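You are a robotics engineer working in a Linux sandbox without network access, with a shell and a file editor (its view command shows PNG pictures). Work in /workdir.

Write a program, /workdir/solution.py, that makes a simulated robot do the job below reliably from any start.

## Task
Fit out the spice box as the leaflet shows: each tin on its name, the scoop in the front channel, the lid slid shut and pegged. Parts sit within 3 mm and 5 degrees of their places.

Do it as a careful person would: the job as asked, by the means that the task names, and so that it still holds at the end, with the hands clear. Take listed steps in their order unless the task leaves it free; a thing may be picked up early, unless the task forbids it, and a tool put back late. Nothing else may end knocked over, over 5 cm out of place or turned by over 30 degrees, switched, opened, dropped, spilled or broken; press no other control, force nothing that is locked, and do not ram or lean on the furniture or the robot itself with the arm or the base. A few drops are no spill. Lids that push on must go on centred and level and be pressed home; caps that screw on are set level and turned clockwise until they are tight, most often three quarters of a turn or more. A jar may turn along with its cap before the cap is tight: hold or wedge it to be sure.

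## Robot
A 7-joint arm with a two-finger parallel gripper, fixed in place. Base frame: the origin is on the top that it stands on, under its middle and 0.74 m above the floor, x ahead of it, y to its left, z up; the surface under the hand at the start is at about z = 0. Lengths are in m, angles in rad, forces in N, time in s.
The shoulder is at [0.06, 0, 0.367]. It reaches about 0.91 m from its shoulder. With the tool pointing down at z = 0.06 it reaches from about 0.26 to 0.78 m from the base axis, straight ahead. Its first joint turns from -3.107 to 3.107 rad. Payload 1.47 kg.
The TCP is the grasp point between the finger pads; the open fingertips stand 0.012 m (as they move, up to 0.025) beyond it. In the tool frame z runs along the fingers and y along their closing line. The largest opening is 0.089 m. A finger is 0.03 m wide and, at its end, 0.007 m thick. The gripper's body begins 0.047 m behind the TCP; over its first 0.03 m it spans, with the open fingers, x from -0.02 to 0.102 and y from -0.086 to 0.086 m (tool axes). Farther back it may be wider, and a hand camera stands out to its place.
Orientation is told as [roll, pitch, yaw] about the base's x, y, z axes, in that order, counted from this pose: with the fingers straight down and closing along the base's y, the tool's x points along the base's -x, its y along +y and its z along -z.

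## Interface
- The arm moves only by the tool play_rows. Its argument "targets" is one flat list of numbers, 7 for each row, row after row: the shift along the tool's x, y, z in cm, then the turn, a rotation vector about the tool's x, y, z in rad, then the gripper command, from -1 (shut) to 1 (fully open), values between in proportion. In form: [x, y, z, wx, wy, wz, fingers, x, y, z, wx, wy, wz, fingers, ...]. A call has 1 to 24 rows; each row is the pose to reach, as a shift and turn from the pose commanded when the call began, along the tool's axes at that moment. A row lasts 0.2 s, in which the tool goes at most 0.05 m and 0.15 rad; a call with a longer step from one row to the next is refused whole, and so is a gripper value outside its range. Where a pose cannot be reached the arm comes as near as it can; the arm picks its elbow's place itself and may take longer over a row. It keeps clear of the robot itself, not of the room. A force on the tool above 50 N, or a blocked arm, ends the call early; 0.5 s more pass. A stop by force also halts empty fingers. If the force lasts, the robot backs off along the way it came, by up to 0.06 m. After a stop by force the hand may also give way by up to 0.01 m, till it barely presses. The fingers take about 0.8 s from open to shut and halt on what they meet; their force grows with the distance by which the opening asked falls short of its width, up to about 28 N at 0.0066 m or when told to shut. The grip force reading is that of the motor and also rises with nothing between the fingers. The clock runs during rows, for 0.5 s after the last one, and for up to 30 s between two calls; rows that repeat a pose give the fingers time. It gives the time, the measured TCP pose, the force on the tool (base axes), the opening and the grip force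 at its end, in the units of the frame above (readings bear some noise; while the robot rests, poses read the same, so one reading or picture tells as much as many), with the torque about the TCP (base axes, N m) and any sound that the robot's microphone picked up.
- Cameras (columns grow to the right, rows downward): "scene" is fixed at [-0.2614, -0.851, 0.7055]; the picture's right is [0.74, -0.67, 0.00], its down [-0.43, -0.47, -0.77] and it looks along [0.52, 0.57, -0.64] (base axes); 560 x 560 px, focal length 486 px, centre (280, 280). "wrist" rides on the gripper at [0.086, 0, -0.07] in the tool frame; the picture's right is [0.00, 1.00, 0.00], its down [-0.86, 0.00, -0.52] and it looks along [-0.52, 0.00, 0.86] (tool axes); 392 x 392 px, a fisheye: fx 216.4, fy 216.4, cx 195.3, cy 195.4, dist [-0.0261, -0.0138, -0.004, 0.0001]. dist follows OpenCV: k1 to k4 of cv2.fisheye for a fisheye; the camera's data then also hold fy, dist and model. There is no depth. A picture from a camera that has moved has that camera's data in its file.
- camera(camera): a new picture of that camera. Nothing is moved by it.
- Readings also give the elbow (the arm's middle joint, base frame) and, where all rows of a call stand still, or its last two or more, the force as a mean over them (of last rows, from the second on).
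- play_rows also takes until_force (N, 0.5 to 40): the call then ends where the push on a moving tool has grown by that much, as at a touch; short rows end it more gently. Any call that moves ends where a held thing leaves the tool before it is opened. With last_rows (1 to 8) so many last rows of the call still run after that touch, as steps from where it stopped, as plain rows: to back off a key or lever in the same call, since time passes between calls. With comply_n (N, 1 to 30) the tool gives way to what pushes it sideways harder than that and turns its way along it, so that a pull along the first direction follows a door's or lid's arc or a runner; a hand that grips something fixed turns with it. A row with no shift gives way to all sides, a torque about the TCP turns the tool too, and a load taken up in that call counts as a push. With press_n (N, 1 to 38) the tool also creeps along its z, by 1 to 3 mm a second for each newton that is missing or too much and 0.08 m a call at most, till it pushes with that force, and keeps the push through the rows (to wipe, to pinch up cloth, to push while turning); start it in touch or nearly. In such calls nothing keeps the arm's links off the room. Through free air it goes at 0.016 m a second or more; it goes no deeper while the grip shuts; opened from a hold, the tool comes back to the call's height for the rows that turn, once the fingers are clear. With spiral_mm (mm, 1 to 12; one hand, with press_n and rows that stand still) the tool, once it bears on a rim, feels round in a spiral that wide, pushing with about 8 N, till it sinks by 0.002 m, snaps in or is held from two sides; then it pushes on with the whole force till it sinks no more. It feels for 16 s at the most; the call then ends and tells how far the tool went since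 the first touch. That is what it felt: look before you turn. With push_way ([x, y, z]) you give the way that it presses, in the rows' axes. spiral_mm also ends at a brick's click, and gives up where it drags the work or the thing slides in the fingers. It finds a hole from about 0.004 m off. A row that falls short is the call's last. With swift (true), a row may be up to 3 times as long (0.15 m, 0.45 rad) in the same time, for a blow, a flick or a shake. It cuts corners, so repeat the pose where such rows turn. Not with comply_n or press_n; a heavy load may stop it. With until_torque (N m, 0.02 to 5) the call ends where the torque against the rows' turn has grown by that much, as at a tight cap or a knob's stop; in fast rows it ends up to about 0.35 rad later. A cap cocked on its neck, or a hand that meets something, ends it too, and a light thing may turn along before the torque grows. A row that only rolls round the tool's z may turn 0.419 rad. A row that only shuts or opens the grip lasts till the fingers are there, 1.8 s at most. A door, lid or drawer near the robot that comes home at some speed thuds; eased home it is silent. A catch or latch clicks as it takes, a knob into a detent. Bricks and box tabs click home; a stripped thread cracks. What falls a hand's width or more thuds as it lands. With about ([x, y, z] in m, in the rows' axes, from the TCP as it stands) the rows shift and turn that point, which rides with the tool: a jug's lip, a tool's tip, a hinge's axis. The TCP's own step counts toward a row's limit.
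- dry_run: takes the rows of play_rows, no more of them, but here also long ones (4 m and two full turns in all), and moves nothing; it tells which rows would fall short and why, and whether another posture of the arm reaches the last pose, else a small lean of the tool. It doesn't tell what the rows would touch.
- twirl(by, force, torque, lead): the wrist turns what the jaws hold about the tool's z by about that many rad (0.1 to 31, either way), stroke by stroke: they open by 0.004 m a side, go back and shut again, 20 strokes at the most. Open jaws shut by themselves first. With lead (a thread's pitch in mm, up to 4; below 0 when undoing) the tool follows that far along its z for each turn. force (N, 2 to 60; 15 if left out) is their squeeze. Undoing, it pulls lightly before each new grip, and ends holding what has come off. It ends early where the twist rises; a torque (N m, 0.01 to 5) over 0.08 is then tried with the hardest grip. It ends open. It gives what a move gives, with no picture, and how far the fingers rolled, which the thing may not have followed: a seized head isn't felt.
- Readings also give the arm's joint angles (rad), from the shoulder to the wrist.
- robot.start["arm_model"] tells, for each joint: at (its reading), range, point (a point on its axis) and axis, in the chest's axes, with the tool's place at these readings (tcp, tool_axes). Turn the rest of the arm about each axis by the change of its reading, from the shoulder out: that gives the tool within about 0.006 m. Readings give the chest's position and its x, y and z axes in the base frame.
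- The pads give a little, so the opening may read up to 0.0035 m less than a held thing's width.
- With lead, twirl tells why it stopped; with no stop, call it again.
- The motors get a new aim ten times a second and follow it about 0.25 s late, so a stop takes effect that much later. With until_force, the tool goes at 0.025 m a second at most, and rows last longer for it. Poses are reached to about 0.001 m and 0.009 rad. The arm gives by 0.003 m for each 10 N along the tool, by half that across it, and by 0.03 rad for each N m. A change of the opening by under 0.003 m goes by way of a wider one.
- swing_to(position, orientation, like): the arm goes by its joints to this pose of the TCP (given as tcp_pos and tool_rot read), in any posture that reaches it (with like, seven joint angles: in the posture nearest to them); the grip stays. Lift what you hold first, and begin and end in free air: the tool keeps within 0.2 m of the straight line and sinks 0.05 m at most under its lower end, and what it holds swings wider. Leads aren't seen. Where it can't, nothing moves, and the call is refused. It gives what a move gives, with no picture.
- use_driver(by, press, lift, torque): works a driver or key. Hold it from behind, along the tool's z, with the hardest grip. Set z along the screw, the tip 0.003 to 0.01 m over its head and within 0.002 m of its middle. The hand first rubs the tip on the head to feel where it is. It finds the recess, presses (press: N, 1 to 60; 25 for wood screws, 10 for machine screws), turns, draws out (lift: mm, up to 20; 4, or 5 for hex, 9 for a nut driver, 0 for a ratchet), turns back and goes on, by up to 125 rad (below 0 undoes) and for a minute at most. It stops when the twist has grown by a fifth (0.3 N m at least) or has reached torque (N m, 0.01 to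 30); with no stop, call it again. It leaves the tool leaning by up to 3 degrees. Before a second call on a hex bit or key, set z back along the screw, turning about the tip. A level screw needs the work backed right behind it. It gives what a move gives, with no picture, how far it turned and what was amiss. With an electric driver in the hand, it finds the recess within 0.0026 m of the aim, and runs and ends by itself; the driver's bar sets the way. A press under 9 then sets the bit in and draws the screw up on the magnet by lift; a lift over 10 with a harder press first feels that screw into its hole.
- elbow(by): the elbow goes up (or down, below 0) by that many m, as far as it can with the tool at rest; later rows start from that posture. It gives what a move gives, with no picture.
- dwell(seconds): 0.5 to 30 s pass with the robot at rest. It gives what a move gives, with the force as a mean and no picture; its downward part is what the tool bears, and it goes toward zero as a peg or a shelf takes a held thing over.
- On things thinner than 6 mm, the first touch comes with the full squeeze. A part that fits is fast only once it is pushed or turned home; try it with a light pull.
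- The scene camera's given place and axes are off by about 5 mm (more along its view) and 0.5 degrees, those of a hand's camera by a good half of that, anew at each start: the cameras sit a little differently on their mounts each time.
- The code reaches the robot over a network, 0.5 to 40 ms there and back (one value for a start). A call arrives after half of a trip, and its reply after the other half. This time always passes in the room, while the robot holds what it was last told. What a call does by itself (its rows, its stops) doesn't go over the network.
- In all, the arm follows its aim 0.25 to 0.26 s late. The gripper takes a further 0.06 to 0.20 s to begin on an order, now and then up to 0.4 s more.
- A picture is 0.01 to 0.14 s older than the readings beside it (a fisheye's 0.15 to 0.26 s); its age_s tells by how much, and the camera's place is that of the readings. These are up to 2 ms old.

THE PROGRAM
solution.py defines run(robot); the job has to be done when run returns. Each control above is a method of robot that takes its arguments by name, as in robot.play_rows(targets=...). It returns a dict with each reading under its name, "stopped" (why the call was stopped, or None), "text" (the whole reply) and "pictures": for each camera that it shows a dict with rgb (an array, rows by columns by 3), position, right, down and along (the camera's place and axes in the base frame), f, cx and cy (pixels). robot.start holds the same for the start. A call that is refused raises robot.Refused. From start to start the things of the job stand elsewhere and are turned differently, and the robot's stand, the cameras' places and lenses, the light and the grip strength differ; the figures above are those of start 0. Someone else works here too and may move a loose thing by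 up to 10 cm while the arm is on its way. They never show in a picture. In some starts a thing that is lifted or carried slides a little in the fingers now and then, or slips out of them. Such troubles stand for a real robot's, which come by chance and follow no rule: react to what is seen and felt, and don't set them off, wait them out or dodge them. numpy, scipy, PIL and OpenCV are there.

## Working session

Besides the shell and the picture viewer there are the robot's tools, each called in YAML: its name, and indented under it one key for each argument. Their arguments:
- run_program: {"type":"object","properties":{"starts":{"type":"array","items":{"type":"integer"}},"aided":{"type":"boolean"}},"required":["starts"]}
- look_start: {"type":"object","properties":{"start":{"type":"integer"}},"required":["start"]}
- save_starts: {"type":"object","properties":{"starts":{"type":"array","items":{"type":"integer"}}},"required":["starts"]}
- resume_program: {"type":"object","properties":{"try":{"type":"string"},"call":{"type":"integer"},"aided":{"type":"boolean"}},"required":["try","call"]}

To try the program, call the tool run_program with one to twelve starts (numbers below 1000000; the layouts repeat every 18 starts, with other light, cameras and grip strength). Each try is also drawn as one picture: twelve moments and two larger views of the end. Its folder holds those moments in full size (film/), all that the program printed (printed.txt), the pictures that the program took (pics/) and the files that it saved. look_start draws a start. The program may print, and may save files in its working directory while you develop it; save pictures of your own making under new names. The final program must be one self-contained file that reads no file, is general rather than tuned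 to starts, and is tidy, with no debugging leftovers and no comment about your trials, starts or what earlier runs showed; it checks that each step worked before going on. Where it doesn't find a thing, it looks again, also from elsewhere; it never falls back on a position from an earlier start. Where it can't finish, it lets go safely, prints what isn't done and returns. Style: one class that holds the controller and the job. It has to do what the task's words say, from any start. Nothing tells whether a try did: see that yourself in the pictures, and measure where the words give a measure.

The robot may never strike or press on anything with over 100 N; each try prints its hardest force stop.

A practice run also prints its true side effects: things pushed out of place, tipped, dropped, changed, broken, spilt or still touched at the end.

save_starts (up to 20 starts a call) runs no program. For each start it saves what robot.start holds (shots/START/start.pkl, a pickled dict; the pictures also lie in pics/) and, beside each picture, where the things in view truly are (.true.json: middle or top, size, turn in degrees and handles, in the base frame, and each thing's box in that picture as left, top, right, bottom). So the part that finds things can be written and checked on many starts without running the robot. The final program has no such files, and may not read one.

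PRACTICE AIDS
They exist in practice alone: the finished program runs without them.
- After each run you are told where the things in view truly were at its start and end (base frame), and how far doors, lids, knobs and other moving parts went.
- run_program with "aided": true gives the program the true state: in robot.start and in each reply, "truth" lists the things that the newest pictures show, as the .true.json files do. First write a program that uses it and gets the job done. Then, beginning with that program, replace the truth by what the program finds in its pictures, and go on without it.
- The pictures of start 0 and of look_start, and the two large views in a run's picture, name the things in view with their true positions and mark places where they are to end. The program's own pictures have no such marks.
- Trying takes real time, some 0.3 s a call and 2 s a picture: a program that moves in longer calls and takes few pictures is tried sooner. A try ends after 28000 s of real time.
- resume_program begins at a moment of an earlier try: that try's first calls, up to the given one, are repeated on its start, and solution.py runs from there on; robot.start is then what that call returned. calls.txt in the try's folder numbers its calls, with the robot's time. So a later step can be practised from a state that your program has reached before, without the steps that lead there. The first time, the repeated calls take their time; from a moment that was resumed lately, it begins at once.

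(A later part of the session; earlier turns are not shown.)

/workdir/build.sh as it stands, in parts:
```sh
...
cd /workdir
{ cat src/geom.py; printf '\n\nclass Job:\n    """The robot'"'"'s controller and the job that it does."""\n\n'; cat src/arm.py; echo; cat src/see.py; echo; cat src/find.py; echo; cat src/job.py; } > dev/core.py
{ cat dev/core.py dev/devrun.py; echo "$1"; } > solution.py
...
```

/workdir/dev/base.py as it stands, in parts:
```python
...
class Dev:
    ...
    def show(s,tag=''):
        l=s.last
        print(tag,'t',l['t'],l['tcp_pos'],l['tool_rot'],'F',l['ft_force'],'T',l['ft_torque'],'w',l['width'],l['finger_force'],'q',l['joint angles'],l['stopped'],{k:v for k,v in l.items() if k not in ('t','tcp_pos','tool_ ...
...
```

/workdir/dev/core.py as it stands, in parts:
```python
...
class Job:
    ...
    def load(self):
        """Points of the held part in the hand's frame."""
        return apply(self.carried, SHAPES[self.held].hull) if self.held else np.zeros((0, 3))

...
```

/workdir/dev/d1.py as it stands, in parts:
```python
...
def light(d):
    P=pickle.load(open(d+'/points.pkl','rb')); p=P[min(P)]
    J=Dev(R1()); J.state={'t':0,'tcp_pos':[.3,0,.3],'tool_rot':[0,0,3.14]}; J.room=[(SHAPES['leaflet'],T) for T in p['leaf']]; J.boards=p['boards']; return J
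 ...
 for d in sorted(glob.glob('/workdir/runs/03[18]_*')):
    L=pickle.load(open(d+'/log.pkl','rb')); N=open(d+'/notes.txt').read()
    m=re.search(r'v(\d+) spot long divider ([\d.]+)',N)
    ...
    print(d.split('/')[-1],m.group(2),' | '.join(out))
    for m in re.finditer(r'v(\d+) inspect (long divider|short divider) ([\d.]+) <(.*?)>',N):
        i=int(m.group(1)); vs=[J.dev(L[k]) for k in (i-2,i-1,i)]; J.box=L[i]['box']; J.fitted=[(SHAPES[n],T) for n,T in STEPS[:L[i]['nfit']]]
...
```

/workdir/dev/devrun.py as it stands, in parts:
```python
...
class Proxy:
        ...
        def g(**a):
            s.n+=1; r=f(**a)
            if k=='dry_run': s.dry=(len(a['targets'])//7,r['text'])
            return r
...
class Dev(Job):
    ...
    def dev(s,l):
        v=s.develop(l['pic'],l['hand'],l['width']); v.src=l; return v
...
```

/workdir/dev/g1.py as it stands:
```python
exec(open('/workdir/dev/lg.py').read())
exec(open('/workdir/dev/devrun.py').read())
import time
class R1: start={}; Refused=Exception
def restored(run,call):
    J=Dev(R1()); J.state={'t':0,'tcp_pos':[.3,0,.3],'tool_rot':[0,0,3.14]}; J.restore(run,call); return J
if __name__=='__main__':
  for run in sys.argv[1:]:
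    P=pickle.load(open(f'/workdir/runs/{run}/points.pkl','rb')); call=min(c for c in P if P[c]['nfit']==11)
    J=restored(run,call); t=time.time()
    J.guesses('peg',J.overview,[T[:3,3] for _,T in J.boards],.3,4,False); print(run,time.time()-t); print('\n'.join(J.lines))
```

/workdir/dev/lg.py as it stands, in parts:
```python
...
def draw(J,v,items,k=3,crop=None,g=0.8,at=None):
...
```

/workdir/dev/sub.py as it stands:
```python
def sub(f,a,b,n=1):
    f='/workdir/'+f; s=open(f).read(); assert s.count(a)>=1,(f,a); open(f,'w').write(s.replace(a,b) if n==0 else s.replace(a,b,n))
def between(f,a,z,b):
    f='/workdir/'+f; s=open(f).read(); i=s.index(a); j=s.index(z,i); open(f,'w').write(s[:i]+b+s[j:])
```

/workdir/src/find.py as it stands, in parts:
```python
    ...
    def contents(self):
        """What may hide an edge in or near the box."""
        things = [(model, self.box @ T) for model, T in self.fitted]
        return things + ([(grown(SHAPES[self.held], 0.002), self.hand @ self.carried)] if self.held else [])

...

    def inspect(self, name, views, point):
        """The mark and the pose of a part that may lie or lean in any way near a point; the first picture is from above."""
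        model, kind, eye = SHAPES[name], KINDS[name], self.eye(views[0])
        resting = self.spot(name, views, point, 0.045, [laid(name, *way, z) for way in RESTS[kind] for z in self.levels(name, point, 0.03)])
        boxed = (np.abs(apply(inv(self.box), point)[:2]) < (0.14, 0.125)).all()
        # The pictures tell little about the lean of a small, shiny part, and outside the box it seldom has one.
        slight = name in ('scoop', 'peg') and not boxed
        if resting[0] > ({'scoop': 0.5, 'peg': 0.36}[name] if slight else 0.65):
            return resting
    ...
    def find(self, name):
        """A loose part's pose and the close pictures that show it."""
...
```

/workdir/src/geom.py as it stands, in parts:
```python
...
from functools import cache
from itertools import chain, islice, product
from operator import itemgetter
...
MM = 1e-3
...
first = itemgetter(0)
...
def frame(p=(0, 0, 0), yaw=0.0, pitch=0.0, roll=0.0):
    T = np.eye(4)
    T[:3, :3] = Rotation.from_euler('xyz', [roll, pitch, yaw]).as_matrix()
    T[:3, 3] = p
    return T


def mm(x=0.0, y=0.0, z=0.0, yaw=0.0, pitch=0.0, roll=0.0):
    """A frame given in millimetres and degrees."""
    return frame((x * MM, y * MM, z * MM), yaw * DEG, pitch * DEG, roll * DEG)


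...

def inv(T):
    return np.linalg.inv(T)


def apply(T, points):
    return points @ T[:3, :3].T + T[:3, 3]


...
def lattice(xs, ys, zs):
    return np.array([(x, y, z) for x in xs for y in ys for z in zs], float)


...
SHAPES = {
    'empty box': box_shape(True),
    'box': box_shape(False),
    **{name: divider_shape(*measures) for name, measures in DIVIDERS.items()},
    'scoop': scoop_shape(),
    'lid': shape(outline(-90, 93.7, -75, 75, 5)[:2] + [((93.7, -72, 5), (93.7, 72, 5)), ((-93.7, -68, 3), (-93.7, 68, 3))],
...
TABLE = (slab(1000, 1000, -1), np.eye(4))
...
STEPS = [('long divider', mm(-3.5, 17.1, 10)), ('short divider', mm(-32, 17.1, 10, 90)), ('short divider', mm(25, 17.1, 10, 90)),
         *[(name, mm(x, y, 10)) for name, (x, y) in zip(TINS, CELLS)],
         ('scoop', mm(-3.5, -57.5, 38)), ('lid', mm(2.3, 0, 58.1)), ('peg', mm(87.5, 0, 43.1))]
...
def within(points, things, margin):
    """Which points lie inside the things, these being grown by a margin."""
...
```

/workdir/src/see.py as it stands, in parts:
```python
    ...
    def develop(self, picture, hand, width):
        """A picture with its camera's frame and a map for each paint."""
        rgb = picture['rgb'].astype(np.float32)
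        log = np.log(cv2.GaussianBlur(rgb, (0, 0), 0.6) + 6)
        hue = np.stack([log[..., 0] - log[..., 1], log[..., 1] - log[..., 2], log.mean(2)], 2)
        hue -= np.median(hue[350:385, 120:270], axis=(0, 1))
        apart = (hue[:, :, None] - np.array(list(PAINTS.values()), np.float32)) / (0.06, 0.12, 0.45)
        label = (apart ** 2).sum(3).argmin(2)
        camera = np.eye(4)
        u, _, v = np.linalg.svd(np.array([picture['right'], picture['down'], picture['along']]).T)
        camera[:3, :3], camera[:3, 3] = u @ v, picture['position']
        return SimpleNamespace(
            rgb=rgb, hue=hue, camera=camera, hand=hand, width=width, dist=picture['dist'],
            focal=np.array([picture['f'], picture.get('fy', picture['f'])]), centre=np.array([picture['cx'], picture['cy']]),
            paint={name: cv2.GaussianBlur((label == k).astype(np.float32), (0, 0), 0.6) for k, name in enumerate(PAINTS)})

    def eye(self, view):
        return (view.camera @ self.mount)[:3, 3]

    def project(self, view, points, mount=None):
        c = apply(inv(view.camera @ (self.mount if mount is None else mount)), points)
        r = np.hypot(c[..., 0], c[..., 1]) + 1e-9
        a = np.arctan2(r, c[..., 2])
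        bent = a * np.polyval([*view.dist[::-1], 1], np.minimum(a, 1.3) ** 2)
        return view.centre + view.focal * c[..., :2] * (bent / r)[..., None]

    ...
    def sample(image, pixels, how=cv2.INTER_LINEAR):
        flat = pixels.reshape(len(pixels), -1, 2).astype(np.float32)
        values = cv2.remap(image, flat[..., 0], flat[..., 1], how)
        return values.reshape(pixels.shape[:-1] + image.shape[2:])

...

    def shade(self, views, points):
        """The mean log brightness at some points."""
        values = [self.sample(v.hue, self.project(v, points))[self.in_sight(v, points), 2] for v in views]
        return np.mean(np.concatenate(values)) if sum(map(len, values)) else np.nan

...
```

```bash
cd /workdir; cat > /tmp/a.py <<'E'
exec(open('/workdir/dev/d1.py').read().split("if __name__=='__main__':\n for d")[0])
ims=[]
for d,ids in (('039_start11',(17,18,19)),('039_start43',(76,77,78))):
    d='/workdir/runs/'+d; L=pickle.load(open(d+'/log.pkl','rb')); J=light(d)
    for i in ids:
        l=L[i]; v=J.dev(l); J.mount=l['mount']; J.box=l['box']
        c=J.project(v,apply(J.box,np.array([[0,0,0.05]])))[0]
        ims.append(draw(J,v,[],k=2,crop=250,at=c))
    print([t for t in l['truth'] if 'divider' in t['name'] and 'board' not in t['name']])
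cv2.imwrite('/workdir/v/a.png',np.vstack([np.hstack(ims[:3]),np.hstack(ims[3:])]))
E
python /tmp/a.py
```

```text
[{'name': 'long divider', 'centre': [0.35, 0.243, 0.064], 'size': [0.165, 0.005, 0.044], 'yaw': 94.0, 'tilt': 25, 'foot_top_z': [0.01, 0.119]}, {'name': 'short divider', 'centre': [0.471, 0.032, 0.032], 'size': [0.108, 0.005, 0.044], 'yaw': -89.0, 'tilt': 0, 'foot_top_z': [0.01, 0.054]}, {'name': 'short divider', 'centre': [0.474, -0.108, 0.032], 'size': [0.108, 0.005, 0.044], 'yaw': -89.0, 'tilt': 0, 'foot_top_z': [0.01, 0.054]}]
[{'name': 'long divider', 'centre': [0.263, 0.244, 0.032], 'size': [0.165, 0.005, 0.044], 'yaw': 89.0, 'tilt': 0, 'foot_top_z': [0.01, 0.054]}, {'name': 'short divider', 'centre': [0.263, 0.272, 0.032], 'size': [0.108, 0.005, 0.044], 'yaw': 179.0, 'tilt': 0, 'foot_top_z': [0.01, 0.054]}, {'name': 'short divider', 'centre': [0.233, 0.218, 0.064], 'size': [0.108, 0.005, 0.044], 'yaw': -90.0, 'tilt': 90, 'foot_top_z': [0.01, 0.118]}]
```

View /workdir/v/a.png

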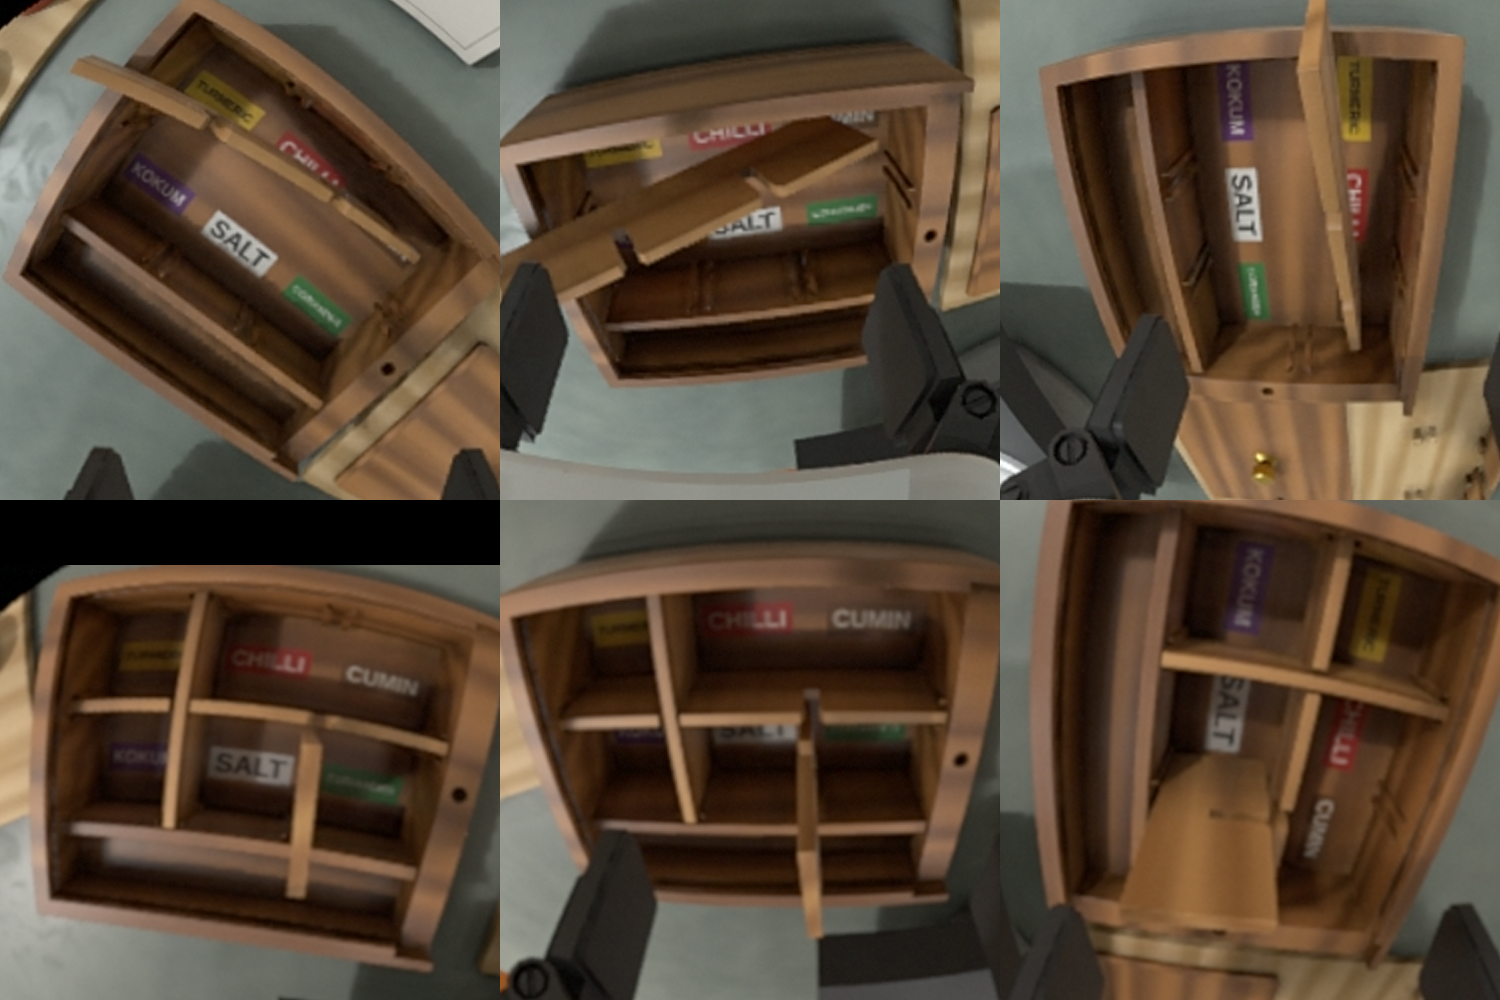

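```bash
cd /workdir; python -c "import cv2; print(cv2.__version__, cv2.createLineSegmentDetector())"; cat > dev/l0.py <<'E'
# collect the three-view inspections of dividers, with the truth
exec(open('/workdir/dev/d1.py').read().split("if __name__=='__main__':\n for d")[0])
out=[]
for d in sorted(glob.glob('/workdir/runs/03[89]_*')+glob.glob('/workdir/runs/04*_*')):
    N=open(d+'/notes.txt').read(); L=None; seen=[]
    for m in re.finditer(r'v(\d+) inspect (long divider|short divider) ([\d.]+) <(.*?)>',N):
        if L is None: L=pickle.load(open(d+'/log.pkl','rb')); J=light(d)
        i=int(m.group(1)); name=m.group(2); ls=L[i-2:i+1]; vs=[J.dev(l) for l in ls]; J.mount=L[i]['mount']
        if not L[i]['truth']: continue
        # the point that was looked at
        H=ls[0]['hand']; p=(H@mm(-86+12,0,0))[:3,3]*(1,1,0)
        fitted=[apply(L[i]['box']@T,SHAPES[n].middle) for n,T in STEPS[:L[i]['nfit']]]
        ts=[t for l in ls for t in l['truth'] if name in t['name'] and all(np.linalg.norm(t['centre']-f)>0.005 for f in fitted)]
        if not ts: continue
        t=min(ts,key=lambda t:np.linalg.norm((t['centre']-p)[:2])); far=np.linalg.norm((t['centre']-p)[:2])
        a=[float(x) for x in m.group(4).replace('|',' ').split()]; T=mm(*a); err=np.linalg.norm(apply(T,SHAPES[name].middle)-t['centre'])
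        key=tuple(t['centre'])
        if far<0.09 and seen.count(key)<3:
            seen.append(key); out.append(dict(run=d,i=i,name=name,ls=ls,p=p,t=t,old=(float(m.group(3)),err),leaf=J.room,boards=J.boards))
            print(d[-11:],i,name[:5],'far %.0f'%(far*1e3),t['centre'],t['tilt'],'old %s err %.0f'%(m.group(3),err*1e3))
for o in out:
    o['leaf']=[T for _,T in o['leaf']]
pickle.dump(out,open('/workdir/dev/div.pkl','wb')); print(len(out))
E
python dev/l0.py
```

```text
4.12.0 < cv2.LineSegmentDetector 0x7ff865e58c10>
038_start48 18 long  far 2 [0.378, -0.04, 0.019] 90 old 0.51 err 1
038_start50 18 long  far 1 [0.28, 0.241, 0.037] 118 old 0.56 err 1
038_start50 22 long  far 5 [0.28, 0.242, 0.032] 180 old 0.56 err 5
/039_start1 23 short far 1 [0.367, -0.134, 0.019] 106 old 0.57 err 1
/039_start1 52 short far 5 [0.56, -0.138, 0.003] 90 old 0.57 err 1
/039_start1 94 short far 6 [0.56, -0.138, 0.003] 90 old 0.54 err 1
/039_start1 136 short far 7 [0.56, -0.138, 0.003] 90 old 0.58 err 1
039_start10 23 short far 38 [0.318, -0.182, 0.057] 90 old 0.53 err 1
039_start10 28 short far 18 [0.321, -0.17, 0.057] 90 old 0.14 err 52
039_start10 31 short far 55 [0.321, -0.17, 0.057] 90 old 0.17 err 87
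039_start10 34 short far 12 [0.321, -0.17, 0.057] 90 old 0.53 err 1
039_start10 39 short far 21 [0.323, -0.161, 0.057] 90 old 0.15 err 20
039_start10 42 short far 47 [0.323, -0.161, 0.057] 90 old 0.52 err 1
039_start10 48 short far 1 [0.059, -0.52, 0.022] 0 old 0.57 err 2
039_start10 58 short far 19 [0.313, -0.174, 0.057] 90 old 0.52 err 1
039_start10 64 short far 8 [0.058, -0.519, 0.022] 0 old 0.63 err 1
039_start11 19 long  far 12 [0.35, 0.243, 0.064] 25 old 0.26 err 58
039_start11 22 long  far 63 [0.35, 0.243, 0.064] 25 old 0.16 err 55
039_start11 25 long  far 14 [0.35, 0.243, 0.064] 25 old 0.21 err 60
039_start15 19 long  far 15 [0.304, 0.261, 0.064] 24 old 0.43 err 1
039_start15 22 long  far 51 [0.304, 0.261, 0.064] 24 old 0.63 err 1
/039_start3 19 long  far 3 [0.313, 0.099, 0.016] 80 old 0.57 err 1
/039_start3 39 short far 9 [0.277, 0.267, 0.058] 21 old 0.63 err 1
/039_start4 23 short far 3 [0.423, 0.074, 0.009] 93 old 0.53 err 2
/039_start4 29 short far 2 [0.101, 0.478, 0.022] 0 old 0.61 err 2
/039_start4 46 short far 20 [0.299, 0.177, 0.057] 90 old 0.57 err 2
/039_start4 52 short far 6 [0.103, 0.478, 0.022] 0 old 0.6 err 2
039_start43 19 long  far 8 [0.263, 0.255, 0.062] 23 old 0.25 err 13
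039_start43 22 long  far 42 [0.263, 0.255, 0.062] 23 old 0.11 err 67
039_start43 25 long  far 5 [0.263, 0.255, 0.062] 23 old 0.52 err 1
039_start43 43 long  far 38 [0.266, 0.288, 0.051] 85 old 0.42 err 1
039_start43 46 long  far 61 [0.266, 0.288, 0.051] 85 old 0.14 err 85
039_start43 49 long  far 44 [0.266, 0.288, 0.051] 85 old 0.51 err 2
039_start43 55 long  far 1 [0.0, 0.48, 0.022] 0 old 0.68 err 1
039_start43 65 short far 1 [0.409, 0.026, 0.044] 0 old 0.24 err 12
039_start43 68 short far 60 [0.409, 0.026, 0.044] 0 old 0.54 err 1
039_start43 78 short far 21 [0.233, 0.218, 0.064] 90 old 0.19 err 42
039_start43 81 short far 50 [0.233, 0.218, 0.064] 90 old 0.22 err 37
039_start43 84 short far 51 [0.233, 0.218, 0.064] 90 old 0.26 err 39
039_start44 23 short far 24 [0.32, 0.267, 0.06] 89 old 0.59 err 2
40
```

```bash
cd /workdir; python - <<'E'
exec(open('/workdir/dev/sub.py').read())
sub('src/see.py',"    def shade(self, views, points):",'''    def strokes(self, view, things):
        """The straight edges in a picture, each as the rays to its two ends, but for those of some known things."""
        camera, ticks = view.camera @ self.mount, np.arange(-1.5, 1.5, 0.005)
        flat = self.sample(view.rgb, self.project(view, apply(camera, lattice(ticks, ticks, [1]).reshape(len(ticks), -1, 3))), cv2.INTER_CUBIC)
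        ends = cv2.createLineSegmentDetector().detect((22 * np.sqrt(flat[..., 0].clip(0, 134))).astype(np.uint8))[0].reshape(-1, 2, 2)
        rays = unit(np.dstack([ticks[0] + 0.005 * ends[..., ::-1], np.ones((len(ends), 2))]) @ camera[:3, :3].T)
        rays = rays[np.linalg.norm(ends[:, 0] - ends[:, 1], axis=1) > 14]
        corners = np.array([apply(T, lattice(*block.T)) for model, T in things for block in model.blocks])
        edges = corners[:, [(i, i + k) for i in range(8) for k in (1, 2, 4) if not i & k]].reshape(-1, 2, 3)
        off = np.abs(unit(edges - self.eye(view)) @ unit(np.cross(rays[:, 0], rays[:, 1])).T).max(1)
        return rays[off.min(0) > 0.006]

    def edginess(self, views, points, directions):
        """For each picture, how clearly it shows an edge at some points, running in some directions."""
        out = []
        for view in views:
            pixels = self.project(view, points)
            way = unit(self.project(view, points + 0.001 * directions) - pixels) @ (1, 1j)
            out.append(-(self.sample(view.grain, pixels) @ (1, 1j) * np.conj(way) ** 2).real)
        return np.array(out)

    def free_edges(self, views, point, things):
        """Straight edges that two pictures place in free air near a point and all bear out, as their ends; the clearest first."""
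        found = []
        for (a, rays), (b, others) in permutations([(view, self.strokes(view, things)) for view in views], 2):
            normals = unit(np.cross(others[:, 0], others[:, 1]))
            depth = (normals @ (self.eye(b) - self.eye(a))) / (rays @ normals.T)
            ends = self.eye(a) + (depth[..., None] * rays[:, :, None]).transpose(0, 2, 1, 3)
            seen = unit(ends.mean(2) - self.eye(b))
            good = (((seen - others[:, 0]) * (others[:, 1] - seen)).sum(2) > 0) & (depth > 0).all(1)
            good &= (np.linalg.norm(ends - point, axis=3) < 0.18).all(2) & (np.abs(unit(np.cross(rays[:, 0], rays[:, 1])) @ normals.T) < 0.99)
            found.append(ends[good])
        ends = np.vstack(found)
        along = ends[:, :1] + np.linspace(0.05, 0.95, 12)[:, None] * np.diff(ends, axis=1)
        merit = self.edginess(views, along, unit(np.diff(ends, axis=1))).mean(2).mean(0) * np.linalg.norm(ends[:, 0] - ends[:, 1], axis=1).clip(0, 0.09) ** 0.5
        merit[within(along.reshape(-1, 3), things, 0.002).reshape(len(ends), -1).mean(1) > 0.5] = 0
        return ends[np.argsort(-merit)[:min(40, (merit > 0).sum())]]

    def shade(self, views, points):''')
sub('src/see.py',"""        camera = np.eye(4)
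        u, _, v""","""        gx, gy = (cv2.Sobel(log, -1, *way) / 8 for way in ((1, 0), (0, 1)))
        grain = np.dstack([(gx ** 2 - gy ** 2).sum(2), (2 * gx * gy).sum(2)]) / ((gx ** 2 + gy ** 2).sum(2, keepdims=True) + 0.08 ** 2)
        camera = np.eye(4)
        u, _, v""")
sub('src/see.py',"rgb=rgb, hue=hue, camera=camera,","rgb=rgb, hue=hue, grain=cv2.GaussianBlur(grain, (0, 0), 0.8), camera=camera,")
sub('src/geom.py',"def inv(T):","""def unit(vectors):
    return vectors / (np.linalg.norm(vectors, axis=-1, keepdims=True) + 1e-12)


def inv(T):""")
sub('src/geom.py',"import chain, islice, product","import chain, islice, permutations, product")
sub('src/find.py',"    def inspect(self, name, views, point):",'''    def along_edges(self, name, views, point):
        """Rough poses of a divider that lies in any way near a point: each has a long edge on an edge that the pictures show."""
        model, out = SHAPES[name], []
        for ends in self.free_edges(views, point, [TABLE, (SHAPES['box'], self.box)] + self.boards + self.contents()):
            way = unit(ends[1] - ends[0])
            spare = max(0, model.hull[:, 0].max() - np.linalg.norm(ends[1] - ends[0]) / 2) / MM
            line = frame(ends.mean(0), np.arctan2(way[1], way[0]), -np.arcsin(way[2]))
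            rolls = np.array([line @ mm(roll=roll) @ mm(0, y, -44) for roll in range(0, 360, 12) for y in (-2.4, 2.4)])
            poses = (rolls[:, None] @ np.array([mm(x) for x in np.linspace(-spare, spare, int(spare / 2) + 1)])).reshape(-1, 4, 4)
            turns = poses[:, :3, :3].transpose(0, 2, 1)
            points = model.mid[::2] @ turns + poses[:, None, :3, 3]
            marks = self.edginess(views, points, unit(model.half[::2]) @ turns).mean((0, 2)) * (points[..., 2].min(1) > -0.004)
            out.append((marks.max(), poses[marks.argmax()]))
        return out

    def inspect(self, name, views, point):''')
E
./build.sh; cat > dev/l1.py <<'E'
exec(open('/workdir/dev/d1.py').read().split("if __name__=='__main__':\n for d")[0])
D=pickle.load(open('/workdir/dev/div.pkl','rb'))
def setup(o):
    J=Dev(R1()); J.state={'t':0,'tcp_pos':[.3,0,.3],'tool_rot':[0,0,3.14]}; J.room=[(SHAPES['leaflet'],T) for T in o['leaf']]; J.boards=o['boards']
    l=o['ls'][-1]; J.mount=l['mount']; J.box=l['box']; J.fitted=[(SHAPES[n],T) for n,T in STEPS[:l['nfit']]]
    return J,[J.dev(l) for l in o['ls']]
if __name__=='__main__':
  for k,o in enumerate(D):
    J,vs=setup(o); t0=time.time(); model=SHAPES[o['name']]
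    G=J.along_edges(o['name'],vs,o['p']+(0,0,.04)); t1=time.time()
    err=[np.linalg.norm(apply(T,model.middle)-o['t']['centre'])*1e3 for _,T in G]
    order=np.argsort([-g[0] for g in G]); good=[r for r,j in enumerate(order) if err[j]<7]
    print(k,o['run'][-11:],o['i'],o['t']['tilt'],'%.1fs'%(t1-t0),'n',len(G),'ranks',good[:5],'edge ranks',[j for j in range(len(G)) if err[j]<7][:4],' '.join('%.2f/%.0f'%(G[j][0],err[j]) for j in order[:4]))
E
python dev/l1.py
```

```text
0 038_start48 18 90 2.6s n 40 ranks [11, 12] edge ranks [3, 11] 0.54/16 0.49/8 0.44/29 0.43/29
1 038_start50 18 118 2.3s n 40 ranks [0, 1, 12, 13, 15] edge ranks [0, 1, 2, 4] 0.59/2 0.55/3 0.51/80 0.50/80
2 038_start50 22 180 2.1s n 40 ranks [0, 2, 3, 4, 9] edge ranks [0, 1, 2, 3] 0.55/1 0.55/8 0.54/1 0.54/1
3 /039_start1 23 106 1.4s n 40 ranks [] edge ranks [] 0.50/90 0.48/86 0.48/86 0.47/91
4 /039_start1 52 90 1.5s n 40 ranks [0, 1, 2, 3, 4] edge ranks [3, 4, 5, 6] 0.68/2 0.68/2 0.67/2 0.63/2
5 /039_start1 94 90 1.4s n 40 ranks [0, 1, 2, 3, 4] edge ranks [2, 3, 6, 7] 0.66/2 0.66/2 0.66/2 0.66/1
6 /039_start1 136 90 1.5s n 40 ranks [0, 1, 2, 3, 4] edge ranks [4, 5, 11, 12] 0.68/2 0.68/2 0.67/2 0.67/2
7 039_start10 23 90 1.5s n 40 ranks [0, 1, 3, 6] edge ranks [0, 1, 6, 9] 0.58/3 0.56/3 0.50/102 0.48/5
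8 039_start10 28 90 1.4s n 40 ranks [9, 12] edge ranks [1, 39] 0.50/76 0.50/75 0.50/99 0.49/76
9 039_start10 31 90 1.4s n 40 ranks [0] edge ranks [4] 0.56/3 0.52/156 0.51/157 0.50/91
10 039_start10 34 90 1.5s n 40 ranks [0, 1] edge ranks [13, 35] 0.57/3 0.56/3 0.48/78 0.47/78
11 039_start10 39 90 1.4s n 40 ranks [0, 1, 2] edge ranks [3, 10, 12] 0.63/3 0.62/3 0.57/3 0.50/76
12 039_start10 42 90 1.5s n 40 ranks [0, 1, 2, 3] edge ranks [2, 4, 17, 21] 0.58/2 0.58/3 0.54/3 0.54/2
13 039_start10 48 0 1.3s n 40 ranks [0, 1, 2, 3, 4] edge ranks [0, 1, 2, 3] 0.55/2 0.54/2 0.54/3 0.53/3
14 039_start10 58 90 1.5s n 40 ranks [0, 1, 2, 3, 4] edge ranks [0, 2, 5, 12] 0.64/3 0.64/2 0.63/2 0.55/4
15 039_start10 64 0 1.1s n 40 ranks [0, 1, 2, 3, 4] edge ranks [3, 4, 8, 9] 0.54/1 0.54/2 0.53/2 0.53/2
16 039_start11 19 25 2.4s n 40 ranks [6, 10, 13, 18, 19] edge ranks [9, 16, 28, 36] 0.54/133 0.51/124 0.50/124 0.50/83
17 039_start11 22 25 2.4s n 40 ranks [6, 7, 8, 13, 16] edge ranks [24, 29, 30, 32] 0.53/114 0.52/113 0.50/120 0.49/120
18 039_start11 25 25 2.6s n 40 ranks [10, 15, 16, 17] edge ranks [13, 25, 27, 30] 0.54/126 0.52/124 0.51/125 0.43/127
19 039_start15 19 24 3.4s n 40 ranks [5, 15] edge ranks [22, 25] 0.49/88 0.48/96 0.48/87 0.48/81
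20 039_start15 22 24 2.6s n 40 ranks [] edge ranks [] 0.50/98 0.49/84 0.48/82 0.47/88
21 /039_start3 19 80 2.8s n 40 ranks [3, 4, 5] edge ranks [8, 14, 27] 0.35/117 0.35/117 0.33/162 0.33/3
22 /039_start3 39 21 1.6s n 40 ranks [0, 1] edge ranks [5, 12] 0.54/2 0.53/5 0.51/28 0.50/29
23 /039_start4 23 93 1.5s n 40 ranks [0, 1, 2, 3, 7] edge ranks [4, 5, 6, 7] 0.63/2 0.63/2 0.63/2 0.60/3
24 /039_start4 29 0 1.3s n 40 ranks [0, 1, 2, 3, 4] edge ranks [4, 5, 6, 7] 0.55/2 0.54/2 0.54/2 0.53/1
25 /039_start4 46 90 1.5s n 40 ranks [0, 1, 2, 3, 4] edge ranks [14, 15, 17, 19] 0.53/4 0.51/2 0.49/1 0.49/3
26 /039_start4 52 0 1.2s n 40 ranks [0, 1, 2, 3, 4] edge ranks [6, 7, 8, 9] 0.52/2 0.52/3 0.52/3 0.51/2
27 039_start43 19 23 2.6s n 40 ranks [5, 7, 8, 9, 17] edge ranks [6, 21, 33, 38] 0.51/94 0.49/100 0.48/67 0.48/93
28 039_start43 22 23 3.0s n 40 ranks [2, 3, 4, 6, 7] edge ranks [5, 7, 15, 16] 0.51/94 0.50/89 0.48/3 0.47/3
29 039_start43 25 23 2.3s n 40 ranks [5, 9, 12, 15, 17] edge ranks [2, 4, 9, 11] 0.50/69 0.48/102 0.48/64 0.47/102
30 039_start43 43 85 2.5s n 40 ranks [6, 9, 12, 14, 15] edge ranks [0, 1, 2, 3] 0.48/71 0.44/89 0.44/67 0.44/98
31 039_start43 46 85 2.6s n 40 ranks [0, 1, 4, 5, 16] edge ranks [6, 7, 19, 20] 0.53/6 0.53/4 0.53/96 0.51/96
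32 039_start43 49 85 2.2s n 40 ranks [18, 21, 22, 25] edge ranks [4, 5, 31, 32] 0.62/112 0.62/111 0.60/79 0.58/79
33 039_start43 55 0 2.8s n 40 ranks [0, 1, 2, 3, 4] edge ranks [0, 1, 8, 9] 0.55/1 0.54/1 0.53/0 0.53/1
34 039_start43 65 0 1.4s n 40 ranks [2, 4] edge ranks [5, 8] 0.46/68 0.43/59 0.43/3 0.42/31
35 039_start43 68 0 1.5s n 40 ranks [0, 1] edge ranks [26, 27] 0.48/1 0.48/1 0.44/51 0.44/148
36 039_start43 78 90 1.4s n 40 ranks [] edge ranks [] 0.51/71 0.50/89 0.48/59 0.48/62
37 039_start43 81 90 1.4s n 40 ranks [] edge ranks [] 0.61/119 0.61/117 0.57/65 0.56/72
38 039_start43 84 90 1.6s n 40 ranks [] edge ranks [] 0.61/116 0.58/121 0.52/84 0.52/79
39 039_start44 23 89 1.5s n 40 ranks [0, 1, 2, 3, 4] edge ranks [0, 2, 3, 12] 0.59/2 0.59/3 0.59/3 0.58/2
```

```bash
cd /workdir && wc -l src/*.py && cat build.sh bd.sh m.sh && ls dev runs | head -150
```

```text
   199 src/arm.py
   356 src/find.py
   371 src/geom.py
   690 src/job.py
    83 src/m0.py
   304 src/see.py
  2003 total
#!/bin/bash
cd /workdir
{ cat src/geom.py; printf '\n\nclass Job:\n    """The robot'"'"'s controller and the job that it does."""\n\n'; cat src/arm.py; echo; cat src/see.py; echo; cat src/find.py; echo; cat src/job.py; } > dev/core.py
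{ cat dev/core.py dev/devrun.py; echo "$1"; } > solution.py
python -m py_compile solution.py
#!/bin/bash
cd /workdir; ./build.sh; { cat dev/core.py dev/devrun.py dev/exp5.py; echo "$1"; } > solution.py; python -m py_compile solution.py
#!/bin/bash
grep -v -E "UNREACH|guess|POINT|notches${2:+|$2}" /workdir/runs/$1*/notes.txt | sed -e 's/stopped in row //; s/; the commanded pose is now the measured one//; s/short divider/short/; s/long divider/long/' | awk '/regrasp/{r=$0;n++;next} {if(r){print r " #" n; r="";n=0} print}' | cut -c1-170
dev:
b1.py
ba0.py
base.py
c1.py
cal0.npy
cals.pkl
core.py
d1.py
devrun.py
div.pkl
ds.py
e1.py
e2.py
e3.py
e4.py
e5.py
e6.py
e7.py
exp1.py
exp2.py
exp3.py
exp4.py
exp5.py
fin.py
g1.py
g2.py
g3.py
g4.py
g9.pkl
geo.py
h1.py
h2.py
i1.py
kin.py
l0.py
l1.py
lay.py
letters.pkl
lg.py
m1.py
o1.py
o2.py
o3.py
off.py
p.py
r1.py
r2.py
s1.py
s2.py
s3.py
sc.py
sol_013.py
sub.py
t1.py
t2.py
t3.py
t4.py
t5.py
vis.py
w1.py
w2.py

runs:
002_start5
003_start0
004_start0
005_start0
006_start9
007_start9
008_start9
009_start9
010_start18
010_start20
011_start19
011_start21
011_start22
011_start23
011_start24
011_start25
011_start26
011_start27
012_start28
012_start29
012_start30
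012_start31
012_start32
012_start33
012_start34
012_start35
013_start11
013_start9
014_start9
015_start16
015_start2
015_start7
015_start9
016_start1
016_start3
016_start4
016_start8
017_start0
017_start1
018_start0
018_start1
018_start4
019_start0
019_start1
020_start0
021_start0
022_start0
023_start0
024_start0
025_start0
026_start0
027_start0
028_start0
029_start0
030_start0
031_start16
031_start2
031_start5
031_start9
032_start2
033_start2
034_start2
035_start2
036_start16
037_start16
038_start36
038_start42
038_start43
038_start44
038_start48
038_start49
038_start50
038_start53
039_start1
039_start10
039_start11
039_start15
039_start3
039_start4
039_start43
039_start44
```

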